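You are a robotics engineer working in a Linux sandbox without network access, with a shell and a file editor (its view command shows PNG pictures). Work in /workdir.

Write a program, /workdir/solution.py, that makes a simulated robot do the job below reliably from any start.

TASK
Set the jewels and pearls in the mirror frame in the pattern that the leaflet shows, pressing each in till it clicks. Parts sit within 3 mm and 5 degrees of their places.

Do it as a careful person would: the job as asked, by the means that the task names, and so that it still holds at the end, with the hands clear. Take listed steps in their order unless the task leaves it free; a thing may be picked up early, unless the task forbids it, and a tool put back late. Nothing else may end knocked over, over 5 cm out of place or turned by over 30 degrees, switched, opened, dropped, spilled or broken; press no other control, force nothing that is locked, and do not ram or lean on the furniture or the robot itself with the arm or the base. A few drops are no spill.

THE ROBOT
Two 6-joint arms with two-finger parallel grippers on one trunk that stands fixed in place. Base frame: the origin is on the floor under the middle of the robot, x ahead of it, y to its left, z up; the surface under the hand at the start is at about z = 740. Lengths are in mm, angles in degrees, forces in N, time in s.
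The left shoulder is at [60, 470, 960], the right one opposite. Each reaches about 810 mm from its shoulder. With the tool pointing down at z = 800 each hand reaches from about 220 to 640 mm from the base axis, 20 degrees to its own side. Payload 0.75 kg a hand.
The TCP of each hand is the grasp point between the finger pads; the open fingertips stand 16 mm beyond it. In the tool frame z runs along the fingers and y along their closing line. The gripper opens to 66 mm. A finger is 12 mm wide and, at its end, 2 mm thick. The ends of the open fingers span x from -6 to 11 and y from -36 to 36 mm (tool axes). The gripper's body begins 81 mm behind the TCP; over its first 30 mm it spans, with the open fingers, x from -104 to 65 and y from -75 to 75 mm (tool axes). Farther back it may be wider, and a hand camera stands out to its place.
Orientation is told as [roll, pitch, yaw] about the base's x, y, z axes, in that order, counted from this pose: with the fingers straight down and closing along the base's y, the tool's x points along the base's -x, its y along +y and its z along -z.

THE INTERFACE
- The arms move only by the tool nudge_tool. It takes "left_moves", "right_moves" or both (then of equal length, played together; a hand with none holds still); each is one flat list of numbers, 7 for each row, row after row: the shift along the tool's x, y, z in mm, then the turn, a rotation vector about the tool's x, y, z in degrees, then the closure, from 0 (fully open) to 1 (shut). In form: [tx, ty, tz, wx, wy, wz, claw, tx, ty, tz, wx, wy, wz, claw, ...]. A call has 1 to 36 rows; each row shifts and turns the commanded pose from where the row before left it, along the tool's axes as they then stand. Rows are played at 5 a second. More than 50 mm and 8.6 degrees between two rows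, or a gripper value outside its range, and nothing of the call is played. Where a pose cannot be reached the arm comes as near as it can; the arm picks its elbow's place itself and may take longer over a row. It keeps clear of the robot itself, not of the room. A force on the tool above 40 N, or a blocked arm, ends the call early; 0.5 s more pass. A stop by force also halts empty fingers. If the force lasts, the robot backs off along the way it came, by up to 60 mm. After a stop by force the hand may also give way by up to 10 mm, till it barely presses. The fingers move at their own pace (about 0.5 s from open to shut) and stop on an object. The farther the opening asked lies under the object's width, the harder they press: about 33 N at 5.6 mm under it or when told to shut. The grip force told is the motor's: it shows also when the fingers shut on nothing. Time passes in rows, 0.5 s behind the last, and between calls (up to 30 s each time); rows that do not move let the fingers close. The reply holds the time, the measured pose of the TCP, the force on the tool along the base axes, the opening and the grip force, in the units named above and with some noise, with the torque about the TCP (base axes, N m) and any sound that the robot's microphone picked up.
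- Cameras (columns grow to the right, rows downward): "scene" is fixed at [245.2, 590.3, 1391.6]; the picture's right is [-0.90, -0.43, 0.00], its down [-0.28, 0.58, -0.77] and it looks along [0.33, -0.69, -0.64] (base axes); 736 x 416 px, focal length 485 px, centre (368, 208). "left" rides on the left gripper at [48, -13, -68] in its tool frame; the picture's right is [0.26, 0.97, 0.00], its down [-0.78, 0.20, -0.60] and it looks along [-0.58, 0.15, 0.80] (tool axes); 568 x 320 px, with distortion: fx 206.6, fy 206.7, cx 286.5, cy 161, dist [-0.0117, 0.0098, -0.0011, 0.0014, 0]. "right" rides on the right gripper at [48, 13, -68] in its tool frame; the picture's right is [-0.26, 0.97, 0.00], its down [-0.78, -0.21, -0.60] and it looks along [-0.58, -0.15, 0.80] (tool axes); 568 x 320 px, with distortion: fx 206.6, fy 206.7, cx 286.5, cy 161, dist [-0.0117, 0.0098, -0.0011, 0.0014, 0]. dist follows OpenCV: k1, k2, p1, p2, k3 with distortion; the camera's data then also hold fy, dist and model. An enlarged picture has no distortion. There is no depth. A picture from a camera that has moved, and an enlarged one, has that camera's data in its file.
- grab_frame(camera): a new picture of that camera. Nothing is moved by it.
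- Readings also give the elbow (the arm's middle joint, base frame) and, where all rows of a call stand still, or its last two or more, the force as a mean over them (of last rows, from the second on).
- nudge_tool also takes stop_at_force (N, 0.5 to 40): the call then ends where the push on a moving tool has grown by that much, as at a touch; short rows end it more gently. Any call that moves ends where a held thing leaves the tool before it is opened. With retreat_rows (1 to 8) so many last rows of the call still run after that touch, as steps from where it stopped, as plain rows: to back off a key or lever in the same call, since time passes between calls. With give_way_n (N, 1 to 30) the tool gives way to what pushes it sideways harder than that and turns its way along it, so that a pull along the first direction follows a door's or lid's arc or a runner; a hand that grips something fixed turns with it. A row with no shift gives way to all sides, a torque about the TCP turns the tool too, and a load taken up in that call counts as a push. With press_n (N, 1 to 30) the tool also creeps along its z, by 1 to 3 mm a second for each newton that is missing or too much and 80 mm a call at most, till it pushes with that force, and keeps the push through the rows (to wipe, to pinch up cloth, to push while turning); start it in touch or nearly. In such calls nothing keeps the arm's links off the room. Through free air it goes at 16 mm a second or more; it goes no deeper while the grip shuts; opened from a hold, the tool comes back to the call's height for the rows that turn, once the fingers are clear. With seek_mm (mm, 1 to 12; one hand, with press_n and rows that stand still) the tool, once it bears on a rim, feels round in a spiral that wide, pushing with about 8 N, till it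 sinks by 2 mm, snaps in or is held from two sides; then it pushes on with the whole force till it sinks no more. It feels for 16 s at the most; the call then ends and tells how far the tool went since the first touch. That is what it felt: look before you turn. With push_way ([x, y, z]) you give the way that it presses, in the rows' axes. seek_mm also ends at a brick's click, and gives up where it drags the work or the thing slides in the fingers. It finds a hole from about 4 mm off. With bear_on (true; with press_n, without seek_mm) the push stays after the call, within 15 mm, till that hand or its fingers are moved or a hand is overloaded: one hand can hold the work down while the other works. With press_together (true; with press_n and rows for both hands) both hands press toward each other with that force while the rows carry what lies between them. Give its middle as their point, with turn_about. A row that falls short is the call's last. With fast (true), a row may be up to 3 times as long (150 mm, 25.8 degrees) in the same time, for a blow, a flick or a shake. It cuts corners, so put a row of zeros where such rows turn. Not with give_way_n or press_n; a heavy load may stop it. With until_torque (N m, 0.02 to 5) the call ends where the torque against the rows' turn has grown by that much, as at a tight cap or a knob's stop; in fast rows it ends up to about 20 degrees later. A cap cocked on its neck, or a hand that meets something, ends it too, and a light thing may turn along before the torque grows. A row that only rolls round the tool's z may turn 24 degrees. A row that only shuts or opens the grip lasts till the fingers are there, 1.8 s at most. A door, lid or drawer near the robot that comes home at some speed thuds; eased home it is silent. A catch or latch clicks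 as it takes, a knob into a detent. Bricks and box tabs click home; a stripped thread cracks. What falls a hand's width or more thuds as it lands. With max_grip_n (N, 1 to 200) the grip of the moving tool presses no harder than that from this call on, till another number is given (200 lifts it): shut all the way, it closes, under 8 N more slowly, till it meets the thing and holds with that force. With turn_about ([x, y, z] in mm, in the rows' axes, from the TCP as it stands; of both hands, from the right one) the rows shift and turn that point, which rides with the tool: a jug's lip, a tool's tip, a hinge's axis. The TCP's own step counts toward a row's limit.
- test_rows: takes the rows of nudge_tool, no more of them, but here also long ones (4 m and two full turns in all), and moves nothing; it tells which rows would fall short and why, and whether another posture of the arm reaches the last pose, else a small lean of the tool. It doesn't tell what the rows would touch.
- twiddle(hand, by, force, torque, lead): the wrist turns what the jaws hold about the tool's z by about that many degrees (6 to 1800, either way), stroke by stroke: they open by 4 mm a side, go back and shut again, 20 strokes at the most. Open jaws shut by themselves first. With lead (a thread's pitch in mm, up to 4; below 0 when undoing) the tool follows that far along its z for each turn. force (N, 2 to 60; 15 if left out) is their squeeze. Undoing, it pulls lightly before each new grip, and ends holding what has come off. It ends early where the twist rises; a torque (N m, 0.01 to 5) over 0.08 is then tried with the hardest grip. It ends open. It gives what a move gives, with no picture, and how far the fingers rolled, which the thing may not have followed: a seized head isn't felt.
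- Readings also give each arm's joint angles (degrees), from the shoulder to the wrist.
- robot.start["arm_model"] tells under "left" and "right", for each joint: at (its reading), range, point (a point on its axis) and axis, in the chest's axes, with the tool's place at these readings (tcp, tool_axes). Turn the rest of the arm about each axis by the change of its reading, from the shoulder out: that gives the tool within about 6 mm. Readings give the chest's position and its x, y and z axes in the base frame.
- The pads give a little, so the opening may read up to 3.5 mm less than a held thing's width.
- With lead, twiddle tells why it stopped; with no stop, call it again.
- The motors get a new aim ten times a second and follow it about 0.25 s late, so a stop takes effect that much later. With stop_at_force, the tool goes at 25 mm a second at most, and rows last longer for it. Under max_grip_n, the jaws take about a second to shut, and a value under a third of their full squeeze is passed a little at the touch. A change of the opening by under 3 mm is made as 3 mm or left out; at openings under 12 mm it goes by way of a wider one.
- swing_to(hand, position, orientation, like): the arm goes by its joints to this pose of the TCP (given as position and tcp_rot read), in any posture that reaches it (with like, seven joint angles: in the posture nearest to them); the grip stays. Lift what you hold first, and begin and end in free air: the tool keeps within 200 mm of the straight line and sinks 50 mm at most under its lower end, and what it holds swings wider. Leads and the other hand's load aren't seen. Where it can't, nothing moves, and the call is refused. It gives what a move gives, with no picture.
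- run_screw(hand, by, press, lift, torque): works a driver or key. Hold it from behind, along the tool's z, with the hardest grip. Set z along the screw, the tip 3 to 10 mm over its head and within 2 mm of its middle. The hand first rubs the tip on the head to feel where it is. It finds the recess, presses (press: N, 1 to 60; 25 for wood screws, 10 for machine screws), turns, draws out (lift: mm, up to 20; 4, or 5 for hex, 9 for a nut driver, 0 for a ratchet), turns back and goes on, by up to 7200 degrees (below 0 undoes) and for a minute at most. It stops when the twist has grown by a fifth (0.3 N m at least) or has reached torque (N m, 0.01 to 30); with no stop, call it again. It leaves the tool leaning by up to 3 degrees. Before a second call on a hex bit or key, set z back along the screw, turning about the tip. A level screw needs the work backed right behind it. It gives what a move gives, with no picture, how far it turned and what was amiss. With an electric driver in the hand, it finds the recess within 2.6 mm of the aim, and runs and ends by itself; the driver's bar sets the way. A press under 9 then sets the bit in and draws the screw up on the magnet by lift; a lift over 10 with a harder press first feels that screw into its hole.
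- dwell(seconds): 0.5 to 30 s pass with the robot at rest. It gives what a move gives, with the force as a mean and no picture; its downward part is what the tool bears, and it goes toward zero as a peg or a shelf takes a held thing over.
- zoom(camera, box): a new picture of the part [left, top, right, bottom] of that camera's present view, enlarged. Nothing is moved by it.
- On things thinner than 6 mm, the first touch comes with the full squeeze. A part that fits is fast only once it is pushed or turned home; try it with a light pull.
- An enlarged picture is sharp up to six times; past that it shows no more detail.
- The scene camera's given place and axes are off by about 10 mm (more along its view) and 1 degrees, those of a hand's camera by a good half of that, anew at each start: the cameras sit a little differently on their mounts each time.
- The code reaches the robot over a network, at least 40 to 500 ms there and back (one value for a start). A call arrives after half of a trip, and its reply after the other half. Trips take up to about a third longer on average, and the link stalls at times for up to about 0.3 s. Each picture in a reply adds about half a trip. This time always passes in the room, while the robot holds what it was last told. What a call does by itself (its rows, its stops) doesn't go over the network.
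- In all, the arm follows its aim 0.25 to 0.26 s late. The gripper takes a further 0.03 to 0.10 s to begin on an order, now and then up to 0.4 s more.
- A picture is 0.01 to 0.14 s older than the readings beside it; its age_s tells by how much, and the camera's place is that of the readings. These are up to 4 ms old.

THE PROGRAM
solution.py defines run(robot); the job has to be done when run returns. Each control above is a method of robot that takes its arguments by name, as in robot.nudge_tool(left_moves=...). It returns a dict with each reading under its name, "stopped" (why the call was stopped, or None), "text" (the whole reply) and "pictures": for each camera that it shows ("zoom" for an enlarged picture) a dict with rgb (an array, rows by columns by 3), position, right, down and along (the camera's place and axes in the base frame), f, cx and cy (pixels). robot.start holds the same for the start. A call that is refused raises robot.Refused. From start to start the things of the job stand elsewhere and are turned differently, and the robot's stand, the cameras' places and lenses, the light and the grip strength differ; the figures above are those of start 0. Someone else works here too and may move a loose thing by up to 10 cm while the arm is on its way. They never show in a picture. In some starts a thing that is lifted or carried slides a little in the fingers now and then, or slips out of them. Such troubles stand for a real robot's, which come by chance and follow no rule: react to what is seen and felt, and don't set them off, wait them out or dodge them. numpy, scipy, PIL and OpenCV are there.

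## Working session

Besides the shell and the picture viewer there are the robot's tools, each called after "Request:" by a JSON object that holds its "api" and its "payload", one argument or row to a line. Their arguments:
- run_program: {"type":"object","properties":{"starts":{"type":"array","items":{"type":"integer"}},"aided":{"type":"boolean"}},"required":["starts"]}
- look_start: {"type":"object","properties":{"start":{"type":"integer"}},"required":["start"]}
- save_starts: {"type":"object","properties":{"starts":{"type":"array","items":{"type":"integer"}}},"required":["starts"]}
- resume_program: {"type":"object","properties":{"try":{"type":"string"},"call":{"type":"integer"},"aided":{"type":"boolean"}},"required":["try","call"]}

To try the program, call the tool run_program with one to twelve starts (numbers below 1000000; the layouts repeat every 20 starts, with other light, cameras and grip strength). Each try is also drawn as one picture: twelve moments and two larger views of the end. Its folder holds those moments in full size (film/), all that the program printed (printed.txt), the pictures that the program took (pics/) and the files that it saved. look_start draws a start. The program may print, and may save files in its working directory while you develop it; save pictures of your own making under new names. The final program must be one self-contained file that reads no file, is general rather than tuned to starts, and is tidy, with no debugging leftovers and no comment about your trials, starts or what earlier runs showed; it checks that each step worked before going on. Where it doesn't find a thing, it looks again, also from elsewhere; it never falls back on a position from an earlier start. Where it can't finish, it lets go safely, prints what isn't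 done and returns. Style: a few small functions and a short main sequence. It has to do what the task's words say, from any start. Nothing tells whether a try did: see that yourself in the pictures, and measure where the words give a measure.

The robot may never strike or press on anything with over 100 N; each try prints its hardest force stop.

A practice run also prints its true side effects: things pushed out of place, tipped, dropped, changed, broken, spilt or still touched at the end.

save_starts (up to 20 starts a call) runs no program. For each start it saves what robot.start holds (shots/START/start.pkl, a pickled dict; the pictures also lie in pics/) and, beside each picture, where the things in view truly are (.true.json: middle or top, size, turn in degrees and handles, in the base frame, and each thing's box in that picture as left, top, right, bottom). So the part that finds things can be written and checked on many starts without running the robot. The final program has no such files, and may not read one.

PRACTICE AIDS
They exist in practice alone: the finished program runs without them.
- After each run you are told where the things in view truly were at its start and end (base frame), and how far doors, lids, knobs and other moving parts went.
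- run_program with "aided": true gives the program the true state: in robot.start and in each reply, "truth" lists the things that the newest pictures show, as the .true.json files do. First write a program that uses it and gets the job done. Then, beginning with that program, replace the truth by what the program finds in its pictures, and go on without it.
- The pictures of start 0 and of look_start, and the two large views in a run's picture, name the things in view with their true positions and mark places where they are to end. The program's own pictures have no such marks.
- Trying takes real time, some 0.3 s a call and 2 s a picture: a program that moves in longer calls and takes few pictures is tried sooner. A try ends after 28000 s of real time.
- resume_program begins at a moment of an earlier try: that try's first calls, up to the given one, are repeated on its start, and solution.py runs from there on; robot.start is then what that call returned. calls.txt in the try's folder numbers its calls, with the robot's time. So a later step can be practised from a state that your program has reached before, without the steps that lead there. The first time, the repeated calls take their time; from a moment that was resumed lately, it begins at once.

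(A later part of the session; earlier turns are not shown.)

```bash
cd /workdir; wc dev/p1.py dev/p2.py dev/dbg.py; cat dev/build.sh
```

```text
  493  3261 23494 dev/p1.py
  771  4575 39303 dev/p2.py
   52   417  3222 dev/dbg.py
 1316  8253 66019 total
#!/bin/bash
cd /workdir
if [ "$1" = final ]; then cat dev/p1.py dev/p2.py | grep -v '#D$' > solution.py; else cat dev/p1.py dev/p2.py dev/dbg.py > solution.py; fi
python3 -m pyflakes solution.py 2>/dev/null; python3 -m py_compile solution.py; wc -l solution.py
```

```bash
cd /workdir; cat dev/p1.py
```

```text
"""Sets the jewels and pearls in the mirror frame in the pattern that the leaflet shows.

The scene camera reads the leaflet and finds the frame and the loose jewels. The frame is drawn
within easy reach; each jewel is taken, aimed and pressed under the eye of a hand camera till it
snaps; then the frame is pushed back. Poses are 4 x 4 matrices in the base frame; a step is a
shift (mm) followed by a rotation vector (degrees).
"""
import itertools
import re
from collections import Counter, namedtuple
from contextlib import suppress

import cv2
import numpy as np
from numpy.linalg import inv, norm
from scipy.ndimage import gaussian_filter1d, maximum_filter1d
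from scipy.optimize import linear_sum_assignment
from scipy.spatial.transform import Rotation

# The kit. The frame's origin is its middle, level with the rims; its x points to the crest.
STEPS = ("purple", "pearl", "pink", "blue")
SQUARE = ("purple",)
SOCKETS = [s for s in itertools.product(range(-2, 3), repeat=2) if 2 in np.abs(s)]
PITCH, HALF_FRAME, RIM_HEIGHT, MIRROR_DEPTH, SEAT_DEPTH = 40.0, 100.0, 14.0, 2.0, 3.5
ROUND_RIM, SQUARE_RIM, HALF_RIM = 14.65, 14.1, 1.0
HUES = {"pink": 26, "purple": 57, "blue": 152}  # directions in the plane of log(R/G), log(B/G)
YAWS = {"purple": (0, 22, -22, 45), "pearl": (0,), "pink": (0, 15), "blue": (0, 15)}  # worth trying in a fit

# The robot.
TIP = np.array([7.5, 0, 16])  # the fingertips' corner that is lowest when the tool leans out
DOWN = np.diag([-1.0, 1, -1])
UP = np.array([0.0, 0, 1])
TABLE = 740.0
SAG = 22.0  # by how much the tool may hang under its command
CREEP = 1.0  # by how much it creeps outward as it touches down
STIFFNESS = np.array([1100, 5500, 5000, 500, 800, 300])  # of the joints, N mm for each degree
FRICTION = np.array([0.1, 0.85, 0.5, 0.15, 0.15, 0.15])  # degrees by which each joint trails
OFFSETS = (0.7, 0.7, 0.7, 2.5, 2.5, 2.5, 0.5, 0.5, 0.5, 2, 2, 2, 0.6, 0.6, 0.6)  # see Arm.predict

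# The way of working.
WORK_SPOT = np.array([489.0, 2])  # with its middle here, every socket of the frame is within reach
TILTS = np.arange(0, 38, 2)  # how far the tool may lean out
GRIP_HEIGHT = 6.5  # of the fingertips over a jewel's foot
CARRY_HEIGHT = 30.0  # of the fingertips over the rims
OPEN, WIDE, LOOSE = 66.0, 46.0, 33.0  # openings: the full one, to go round a jewel, to let it go
HOOK_PLAY = 9.0  # of shut fingertips in a socket
TOO_FAR = 500.0  # the cost of a move that can't be made

Jewel = namedtuple("Jewel", "kind pose")
Fit = namedtuple("Fit", "support pose step information")
Stance = namedtuple("Stance", "cost azimuth tilt")
Move = namedtuple("Move", "cost arm jewel socket")
Contact = namedtuple("Contact", "command z")


class Stuck(Exception):
    """The job can't go on."""


# ---------------------------------------------------------------- geometry

def pose(rotation=np.eye(3), position=(0, 0, 0)):
    T = np.eye(4)
    T[:3, :3], T[:3, 3] = rotation, position
    return T


def turn(vector):
    return Rotation.from_rotvec(vector, degrees=True).as_matrix()


def upright(position, yaw=0.0):
    return pose(turn(UP * yaw), position)


def heading(vector):
    return np.degrees(np.arctan2(vector[1], vector[0]))


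def lean(T):
    return np.degrees(np.arccos(np.clip(T[2, 2], -1, 1)))


def gap(A, B):
    return norm(A[:2, 3] - B[:2, 3])


def same(a, b, within=28):
    return a.kind == b.kind and gap(a.pose, b.pose) < within


def apply(T, points):
    return np.asarray(points, float) @ T[:3, :3].T + T[:3, 3]


def unit(v):
    return v / norm(v, axis=-1, keepdims=True)


def shifted(T, shift):
    return pose(T[:3, :3], T[:3, 3] + shift)


def stepped(T, step, pivot):
    R = turn(step[3:])
    return pose(R, pivot - R @ pivot + step[:3]) @ T


def nudged(tool, step):
    return stepped(tool, step, apply(tool, TIP))


def difference(A, B, point):
    """The step that takes pose B to pose A, at a point that rides with them."""
    rotation = Rotation.from_matrix(A[:3, :3] @ B[:3, :3].T).as_rotvec(degrees=True)
    return np.r_[apply(A, point) - apply(B, point), rotation]


def spread(*deviations):
    return np.diag(np.square(deviations))


def ring(radius, z, count, phase=0):
    a = np.radians(phase + np.arange(count) * 360 / count)
    return np.stack([radius * np.cos(a), radius * np.sin(a), np.full(count, z)], -1)


def jewel_shape(kind):
    """Corner points of a jewel that stands on the origin."""
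    if kind in SQUARE:
        return np.array([[sx * a * half, sy * b * half, z]
                         for half, z in ((11.5, 0), (11.5, 12.5), (9.3, 16.2), (6, 19))
                         for a, b in ((1, 0.852), (0.852, 1)) for sx in (-1, 1) for sy in (-1, 1)])
    if kind == "pearl":
        dome = [ring(12 * np.cos(a) ** 1.21, 11.7 + 9.3 * np.sin(a) ** 1.21, 36)
                for a in np.radians(np.arange(0, 90, 9))]
        return np.vstack([ring(12, 0, 36)] + dome)
    return np.vstack([ring(12.1, 0, 12), ring(12.1, 12.1, 12), ring(9.5, 16.6, 12, 15), ring(5.7, 19, 12)])


def rim_shape():
    """Points along the middle of the sockets' rims, and their outward directions."""
    points, normals, around = [], [], ring(1, 0, 36)
    for i, j in SOCKETS:
        centre = np.array([i, j, 0]) * PITCH
        if abs(i) == abs(j):
            for n, along in itertools.product(around[::9], np.linspace(-11, 11, 9)):
                points.append(centre + SQUARE_RIM * n + along * np.cross(n, UP))
                normals.append(n)
        else:
            points += list(centre + ROUND_RIM * around)
            normals += list(around)
    return np.array(points), np.array(normals)


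def finger_shape(sign, opening, backs, thick=0.17):
    """Corner points of a finger in the tool frame, at these distances behind its end."""
    return np.array([[2.5 + a * (5.6 + 0.3 * b), sign * (opening / 2 + y), 16.6 - b]
                     for b in backs for a in (-1, 1) for y in (-0.6, 1.9 + thick * b)])


SHAPES = {kind: jewel_shape(kind) for kind in STEPS}
RIMS = rim_shape()


# ---------------------------------------------------------------- pictures

def camera_pose(picture):
    u, _, v = np.linalg.svd(np.array([picture["right"], picture["down"], picture["along"]], float).T)
    return pose(u @ v, picture["position"])


class View:
    """A picture with its camera's pose and a mask of what is not hidden in it."""

    def __init__(self, picture, T=None):
        self.rgb = cv2.GaussianBlur(picture["rgb"].astype(np.float32), (0, 0), 0.8)
        self.raw = picture["rgb"]  #D
        self.f, self.centre = picture["f"], np.array([picture["cx"], picture["cy"]]) - 0.5
        self.T = camera_pose(picture) if T is None else T
        self.eye = self.T[:3, 3]
        self.free = np.ones(self.rgb.shape[:2], np.float32)

    def project(self, points):
        c = apply(inv(self.T), points)
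        return self.centre + self.f * c[..., :2] / np.maximum(c[..., 2:], 1e-3)

    def sample(self, points):
        """The colours seen at a 2-d array of points, and whether each is in plain view."""
        uv = np.clip(self.project(points), -1e4, 1e4).astype(np.float32)
        rgb, free = (cv2.remap(image, uv[..., 0], uv[..., 1], cv2.INTER_LINEAR) for image in (self.rgb, self.free))
        return rgb, free > 0.99

    def faces(self, place):
        """Whether the camera looks down on the place steeply enough to tell where it is."""
        return norm(place[:2] - self.eye[:2]) < 2.7 * (self.eye[2] - place[2])

    def shows(self, place):
        """Whether a jewel standing there would be in plain view."""
        return self.faces(place) and self.sample(place + np.array([ring(14, 0, 8), ring(14, 20, 8)]))[1].all()

    def hide(self, points):
        points = points[apply(inv(self.T), points)[:, 2] > 5]
        if len(points) > 2:
            cv2.fillConvexPoly(self.free, cv2.convexHull(np.round(self.project(points)).astype(np.int32)), 0)

    def from_above(self, z, cell):
        """The reachable part of the plane at height z as a map: its points, colours and mask."""
        x, y = np.mgrid[250:800:cell, -550:550:cell]
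        points = np.stack([x, y, np.full_like(x, z)], -1)
        rgb, free = self.sample(points)
        return points, balanced(rgb, rgb[free]), free


def chroma(rgb):
    log = np.log(rgb + 12)
    return log[..., [0, 2]] - log[..., 1:2]


def balanced(rgb, surroundings):
    """Takes out the colour cast, given surroundings that are mostly grey."""
    cast = np.clip(np.median(chroma(surroundings.reshape(-1, 3)), axis=0), -0.25, 0.25)
    return (rgb + 12) * np.exp([-cast[0], 0, -cast[1]]).astype(np.float32) - 11


def likeness(rgb, kind, strict=3.0):
    """How much each colour looks like gold, like white or like a coloured jewel, from 0 to 1."""
    c = chroma(rgb)
    if kind == "gold":
        return np.clip((-c[..., 1] - 0.22) / 0.2, 0, 1)
    if kind == "pearl":
        return np.clip((0.3 - norm(c, axis=-1)) / 0.1, 0, 1)
    along, across = np.moveaxis(c @ turn(UP * HUES[kind])[:2, :2], -1, 0)
    return np.clip((along - strict * abs(across) - 0.05) / 0.2, 0, 1)


def disc(size):
    return cv2.getStructuringElement(cv2.MORPH_ELLIPSE, (size, size))


def blobs(mask, least, most):
    """Middles (column, row) and boxes' sizes of the patches with an area in this range."""
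    _, _, stats, middles = cv2.connectedComponentsWithStats(mask.astype(np.uint8))
    keep = [k for k in range(1, len(stats)) if least <= stats[k, 4] <= most]
    return middles[keep], stats[keep, 2:4]


def find_frame(view, z):
    """The rough pose of the frame: the best match of a gold border with a crest, or None."""
    cell = 2.5
    points, rgb, free = view.from_above(z, cell)
    gold = ((likeness(rgb, "gold") - 0.4) * free).astype(np.float32)
    grid = np.stack(np.mgrid[-165:165.1:cell, -165:165.1:cell], -1)
    best = (0.2, None)
    for yaw in range(0, 360, 4):
        x, y = np.moveaxis(grid @ turn(UP * yaw)[:2, :2], -1, 0)
        out = np.maximum(abs(x), abs(y))
        plate = (out > 60) & (out < HALF_FRAME) | (x > HALF_FRAME) & (np.hypot(x - 88, y) < 42)
        template = np.where(plate, 1.0, -1.0 * ((out > HALF_FRAME) & (out < 132)))
        match = cv2.filter2D(gold, -1, template / plate.sum(), borderType=cv2.BORDER_CONSTANT)
        if match.max() > best[0]:
            best = (match.max(), upright(points.reshape(-1, 3)[match.argmax()], yaw))
    note("   find_frame", best[0])  #D
    return best[1]


def find_jewels(view, z):
    """Kinds and rough places of the jewel-sized patches on the plane at height z."""
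    points, rgb, free = view.from_above(z + 11, 1.0)
    light = np.clip(rgb.mean(-1), 0, 255).astype(np.uint8)
    found = []
    for kind in STEPS:
        mask = (likeness(rgb, kind) > 0.5) & free
        if kind == "pearl":
            mask &= light > 1.35 * cv2.morphologyEx(light, cv2.MORPH_OPEN, disc(37)) + 10
        mask = cv2.morphologyEx(mask.astype(np.uint8), cv2.MORPH_CLOSE, disc(3))
        for (column, row), size in zip(*blobs(cv2.morphologyEx(mask, cv2.MORPH_OPEN, disc(11)), 200, 1400)):
            around = np.round(ring(size.max() / 2 + 9, 0, 24)[:, :2] + [row, column]).astype(int)
            around = light[tuple(np.clip(around, 0, np.array(light.shape) - 1).T)]
            alone = np.percentile(around, 90) < 0.7 * light[int(row), int(column)]
            if size.min() > 14 and size.max() < 70 and (alone or kind != "pearl"):
                found.append((kind, points[0, 0] + [row, column, -11]))
    return found


def colourful_spots(view):
    """The picture's places (column, row) where gold and all the jewels' colours lie close together."""
    rgb = balanced(view.rgb, view.rgb[view.rgb.mean(-1) > np.percentile(view.rgb.mean(-1), 85)])
    mix = np.prod([cv2.GaussianBlur(likeness(rgb, kind, 1.0), (0, 0), 10) for kind in ("gold", *HUES)], 0)
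    mix *= cv2.GaussianBlur(rgb.mean(-1), (0, 0), 20) ** 6
    rows, columns = np.nonzero((mix == cv2.dilate(mix, disc(41))) & (mix > 0))
    return np.stack([columns, rows], -1)[np.argsort(-mix[rows, columns])[:3]]


def read_pattern(view):
    """Finds the leaflet's drawing of the full frame by its purple corners: {socket: kind}, or None."""
    rgb = balanced(view.rgb, view.rgb[view.rgb.mean(-1) > np.percentile(view.rgb.mean(-1), 70)])
    maps = {kind: cv2.blur(likeness(rgb, kind), (3, 3)) for kind in STEPS + ("gold",)}
    corners = blobs(maps["purple"] > 0.5, 8, 2500)[0]
    best = (0.0, None)
    for a, b, d in itertools.permutations(corners, 3):
        (bx, by), (dx, dy) = b - a, d - a
        sides = sorted([np.hypot(bx, by), np.hypot(dx, dy)])
        if sides[1] > 2.5 * sides[0] or bx * dy - by * dx < 0.5 * sides[0] * sides[1]:
            continue
        gaps = norm(corners - (b + d - a), axis=1)
        if gaps.min() < 0.25 * sides[0]:
            H = cv2.getPerspectiveTransform(np.float32([[2, 2], [2, -2], [-2, -2], [-2, 2]]),
                                            np.float32([a, b, corners[gaps.argmin()], d]))
            best = max(best, rate_drawing(maps, H), key=lambda rated: rated[0])
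    note("   pattern", best[0])  #D
    return best[1]


def rate_drawing(maps, H):
    """How well the grid H covers a full frame with its crest ahead, and the pattern that it shows."""
    def at(kind, spots):
        uv = cv2.perspectiveTransform(np.float32([spots]), H)
        return cv2.remap(maps[kind], uv[..., 0], uv[..., 1], cv2.INTER_LINEAR)[0]

    votes = np.array([at(kind, SOCKETS) for kind in STEPS])
    beyond = np.array([[x, y] for x in (2.65, 2.8, 2.95) for y in (-0.4, 0, 0.4)])
    crest = [at("gold", beyond @ turn(UP * yaw)[:2, :2]).mean() for yaw in (0, 90, 180, 270)]
    border = at("gold", [[s * 2.35, t] for s in (-1, 1) for t in (-1.5, -0.5, 0.5, 1.5)]).mean()
    if votes.max(0).min() < 0.4 or border < 0.4 or crest[0] < max(crest[1:]) + 0.15:
        return 0.0, None
    return votes.max(0).mean() + border + crest[0], {s: STEPS[k] for s, k in zip(SOCKETS, votes.argmax(0))}


def find_mount(view, opening):
    """The camera's true pose in the tool frame, from the open fingertips against a light ground."""
    x, y = np.mgrid[30:-10:-0.1, -55:55:0.1]
    rgb, free = view.sample(np.stack([x, y, np.full_like(x, TIP[2])], -1))
    grey = rgb.mean(-1)
    dark = free & (grey < 0.55 * np.median(grey[free & (abs(y) < 15)]))
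    corners, offsets = [], np.arange(-9.5, 10) / 10
    for sign in (-1, 1):
        count, labels, stats, _ = cv2.connectedComponentsWithStats((dark & (y * sign > 12)).astype(np.uint8))
        if count < 2:
            return None
        inward = np.where(labels == 1 + stats[1:, 4].argmax(), x - 0.5 * sign * y, -np.inf)
        i, j = np.unravel_index(inward.argmax(), x.shape)
        if not 10 <= i < len(x) - 60 or abs(y[i, j]) > 50:
            return None
        across = np.diff(grey[i + 10:i + 60, j - 10:j + 11].mean(0)) ** 2
        along = np.diff(grey[i - 10:i + 11, j + sign * 8 - 2:j + sign * 8 + 3].mean(1)) ** 2
        corners.append([x[i, j] - along @ offsets / along.sum(), y[i, j] + across @ offsets / across.sum(), TIP[2]])
    a, b = np.array(corners) - view.eye
    twist, scale = 90 - heading(b - a), opening / norm(b - a)
    if abs(twist) > 5 or abs(scale - 1) > 0.2:
        return None
    return pose(turn(UP * twist) @ view.T[:3, :3], TIP - turn(UP * twist) @ (a + b) / 2 * scale)


# ---------------------------------------------------------------- fitting shapes to edges

def align(scores, offsets, J, noise, cov, centre, blur, tries):
    """The step that lays model points on their edges.

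    scores[p, k] tells how much of an edge lies offsets[k] from point p; J turns a step into the
    points' offsets; centre and cov describe the step's prior. Several first guesses are refined
    from coarse to fine. Gives the best step, the trust in each point and the information gained.
    """
    prior, rows, cell = inv(cov), np.arange(len(J)), offsets[1] - offsets[0]
    steps = np.random.default_rng(0).standard_normal((tries, 6)) @ np.linalg.cholesky(cov).T + centre
    steps[0] = 0
    JJ = (J[:, :, None] * J[:, None]).reshape(len(J), 36)
    for width in np.geomspace(blur, cell, 6):
        kernel = np.exp(-0.5 * ((offsets[:, None] - offsets) / width) ** 2)
        mass = scores @ kernel
        mean, trust = (scores * offsets) @ kernel / (mass + 1e-9), mass / (mass + 0.6)
        trust[:, [0, -1]] = 0
        for _ in range(4):
            at = np.clip(np.round((steps @ J.T - offsets[0]) / cell).astype(int), 0, len(offsets) - 1)
            weight = trust[rows, at] / (width ** 2 + noise ** 2) / 3
            H = (weight @ JJ).reshape(-1, 6, 6) + prior
            steps = np.linalg.solve(H, ((weight * mean[rows, at]) @ J + prior @ centre)[..., None])[..., 0]
    best = (trust[rows, at].sum(1) - 0.5 * ((steps - centre) @ prior * (steps - centre)).sum(1)).argmax()
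    return steps[best], trust[rows, at[best]], H[best] - prior


def refine(edges, guess, pivot, cov, rounds, total):
    """Improves a step from the guess in rounds of (reach, blur, tries); edges(pose, reach) scores the picture."""
    for reach, blur, tries in rounds:
        points, normals, noise, offsets, scores = edges(stepped(guess, total, pivot), reach)
        if len(points) < 15:
            return Fit(0.0, guess, 0 * total, None)
        J = np.hstack([normals, np.radians(np.cross(points - pivot - total[:3], normals))])
        step, trust, information = align(scores, offsets, J, noise, cov, -total, blur, tries)
        total = total + step
    support = trust.sum() / max(len(trust), 28) - 0.015 * np.log1p(total @ inv(cov) @ total)
    return Fit(support, stepped(guess, total, pivot), total, information)


def fit(edges, guess, pivot, cov, rounds, scatter, count):
    """The best of many refinements: from the guess, from steps scattered round it, and from near the best."""
    jumps = np.random.default_rng(0).standard_normal((count, 6)) @ np.linalg.cholesky(cov + scatter).T
    best = refine(edges, guess, pivot, cov, rounds, np.zeros(6))
    for k, jump in enumerate(jumps):
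        first = jump if k < count / 2 else best.step + 0.35 * jump
        best = max(best, refine(edges, guess, pivot, cov, rounds, first), key=lambda f: f.support)
    return best


def profiles(view, points, normals, tangents, offsets, width):
    """Colours along a line through each point, and where these lines are in plain view."""
    lines = points[:, None] + offsets[:, None] * normals[:, None]
    samples = [view.sample(lines + side * tangents[:, None]) for side in (0, -width, width)]
    return np.mean([rgb for rgb, _ in samples], 0), samples[0][1]


def ahead(profile, cells):
    return np.roll(profile, -cells, 1)


def rim_edges(view, frame, reach):
    """Scores for a silver band between gold across each visible piece of the rims."""
    points, normals = apply(frame, RIMS[0]), RIMS[1] @ frame[:3, :3].T
    tangents = np.cross(normals, frame[:3, 2])
    uv = view.project(points)
    a, b = unit(view.project(points + 0.1 * tangents) - uv + 1e-9), view.project(points + 0.1 * normals) - uv
    sharpness = 10 * np.abs(a[:, 0] * b[:, 1] - a[:, 1] * b[:, 0])
    keep = (sharpness > 0.7) & view.sample(points[None])[1][0]
    points, normals, tangents, sharpness = points[keep], normals[keep], tangents[keep], sharpness[keep]
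    if not keep.any():
        return points, None, None, None, None
    cell = 0.2
    offsets, half = np.arange(-reach - 2, reach + 2 + cell / 2, cell), round(HALF_RIM / cell)
    rgb, free = profiles(view, points, normals, tangents, offsets, 0.5)
    log = np.log(gaussian_filter1d(rgb, 0.7, axis=1) + 15)
    gold = log[..., 0] - log[..., 2]
    more_gold, lighter = np.gradient(gold, cell, axis=1), np.gradient(log[..., 1], cell, axis=1)

    def peaks(slope):
        strength = (slope * np.hypot(0.5, 1.5 / sharpness)[:, None] / 0.12) ** 2
        return strength / (1 + strength) * (slope / (maximum_filter1d(slope, 7, axis=1) + 1e-6)) ** 3

    outer = ahead(peaks(np.hypot(2 * np.maximum(more_gold, 0), 0.5 * lighter)), half)
    inner = ahead(peaks(np.hypot(2 * np.maximum(-more_gold, 0), 0.7 * lighter)), -half)
    silver = np.clip((np.maximum(ahead(gold, 2 * half), ahead(gold, -2 * half)) - gold + 0.05) / 0.25, 0, 1)
    scores = silver * (0.25 * outer + 0.15 * inner + 0.6 * outer * inner) * (free & ahead(free, 2 * half))
    sight, within = unit(np.cross(points - view.eye, tangents)), abs(offsets) <= reach
    return points, sight / (sight * normals).sum(1)[:, None], 0.4 / sharpness, offsets[within], scores[:, within]


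def fit_frame(view, guess, pivot, cov):
    rounds = ((9, 1.2, 60), (4, 1, 15), (2.5, 0.8, 1), (2.5, 0.4, 1))
    return fit(lambda T, reach: rim_edges(view, T, reach), guess, pivot, cov, rounds, spread(6, 6, 4, 1, 1, 1.5), 40)


def outline(view, corners):
    """Points spread evenly along the silhouette of a convex body, and their outward directions."""
    hull = corners[cv2.convexHull(view.project(corners).astype(np.float32), returnPoints=False)[:, 0]]
    hull = np.vstack([hull, hull[:1]])
    way = np.r_[0, np.cumsum(norm(np.diff(view.project(hull), axis=0), axis=1))]
    marks = (np.arange(90) + 0.5) / 90 * way[-1]
    points = np.stack([np.interp(marks, way, hull[:, k]) for k in range(3)], -1)
    normals = unit(np.cross(points - view.eye, np.diff(hull, axis=0)[np.searchsorted(way, marks) - 1]))
    return points, normals * np.sign((normals * (points - corners.mean(0))).sum(1))[:, None]


def jewel_edges(view, kind, T, reach):
    """Scores for the border between a jewel of this kind and its background, all round it."""
    points, normals = outline(view, apply(T, SHAPES[kind]))
    keep = view.sample(points[None])[1][0]
    points, normals = points[keep], normals[keep]
    if not keep.any():
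        return points, None, None, None, None
    cell, pixel = 0.1, norm(points.mean(0) - view.eye) / view.f
    offsets, k = np.arange(-reach - 1, reach + 1 + cell / 2, cell), int(np.clip(np.hypot(0.25, 2.5 * pixel) / cell, 3, 10))
    rgb, free = profiles(view, points, normals, unit(np.cross(normals, points - view.eye)), offsets, 0.3)
    rgb = gaussian_filter1d(rgb, 1, axis=1)
    slope = np.gradient(np.log(rgb + 15), axis=1) * k
    jump = norm(slope - np.median([ahead(slope, -k), ahead(slope, k), 0 * slope], axis=0), axis=-1)
    edge = jump ** 2 / (jump ** 2 + 0.06 ** 2) * (jump / (maximum_filter1d(jump, 2 * k + 1, axis=1) + 1e-6)) ** 6
    if kind == "pearl":
        light, gold = np.log(rgb.mean(-1) + 12), chroma(rgb) @ [1, -1]
        contrast = np.maximum(ahead(light, -2 * k) - ahead(light, k), ahead(gold, k) - ahead(gold, -k))
        calm = 1 / (1 + (norm(ahead(slope, k + 1), axis=-1) / 0.06) ** 2)
        fitting = np.clip(0.4 + 3 * contrast, 0.3, 1) * (0.15 + 0.85 * calm)
    else:
        like = likeness(rgb, kind, 1.3)
        fitting = (0.1 + 0.9 * ahead(like, -k)) * (1 - 0.9 * ahead(like, k + 2))
    scores, within = edge * fitting * (ahead(free, k) & ahead(free, -k)), abs(offsets) <= reach
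    return points, normals, np.full(len(points), 0.3 * pixel), offsets[within], scores[:, within]


def fit_jewel(view, kind, guess, cov, yaws=(0,)):
    reach = np.clip(1 + 2.2 * np.sqrt(cov[0, 0]), 3, 10)
    rounds = ((reach, min(reach / 3, 2), 50), (1.5, 0.5, 1), (1, 0.25, 1), (1, 0.15, 1))
    fits = [fit(lambda T, r: jewel_edges(view, kind, T, r), guess @ upright((0, 0, 0), yaw),
                apply(guess, 9 * UP), cov, rounds, spread(2, 2, 2, 1, 1, 1), 12) for yaw in yaws]
    return max(fits, key=lambda f: f.support)
```

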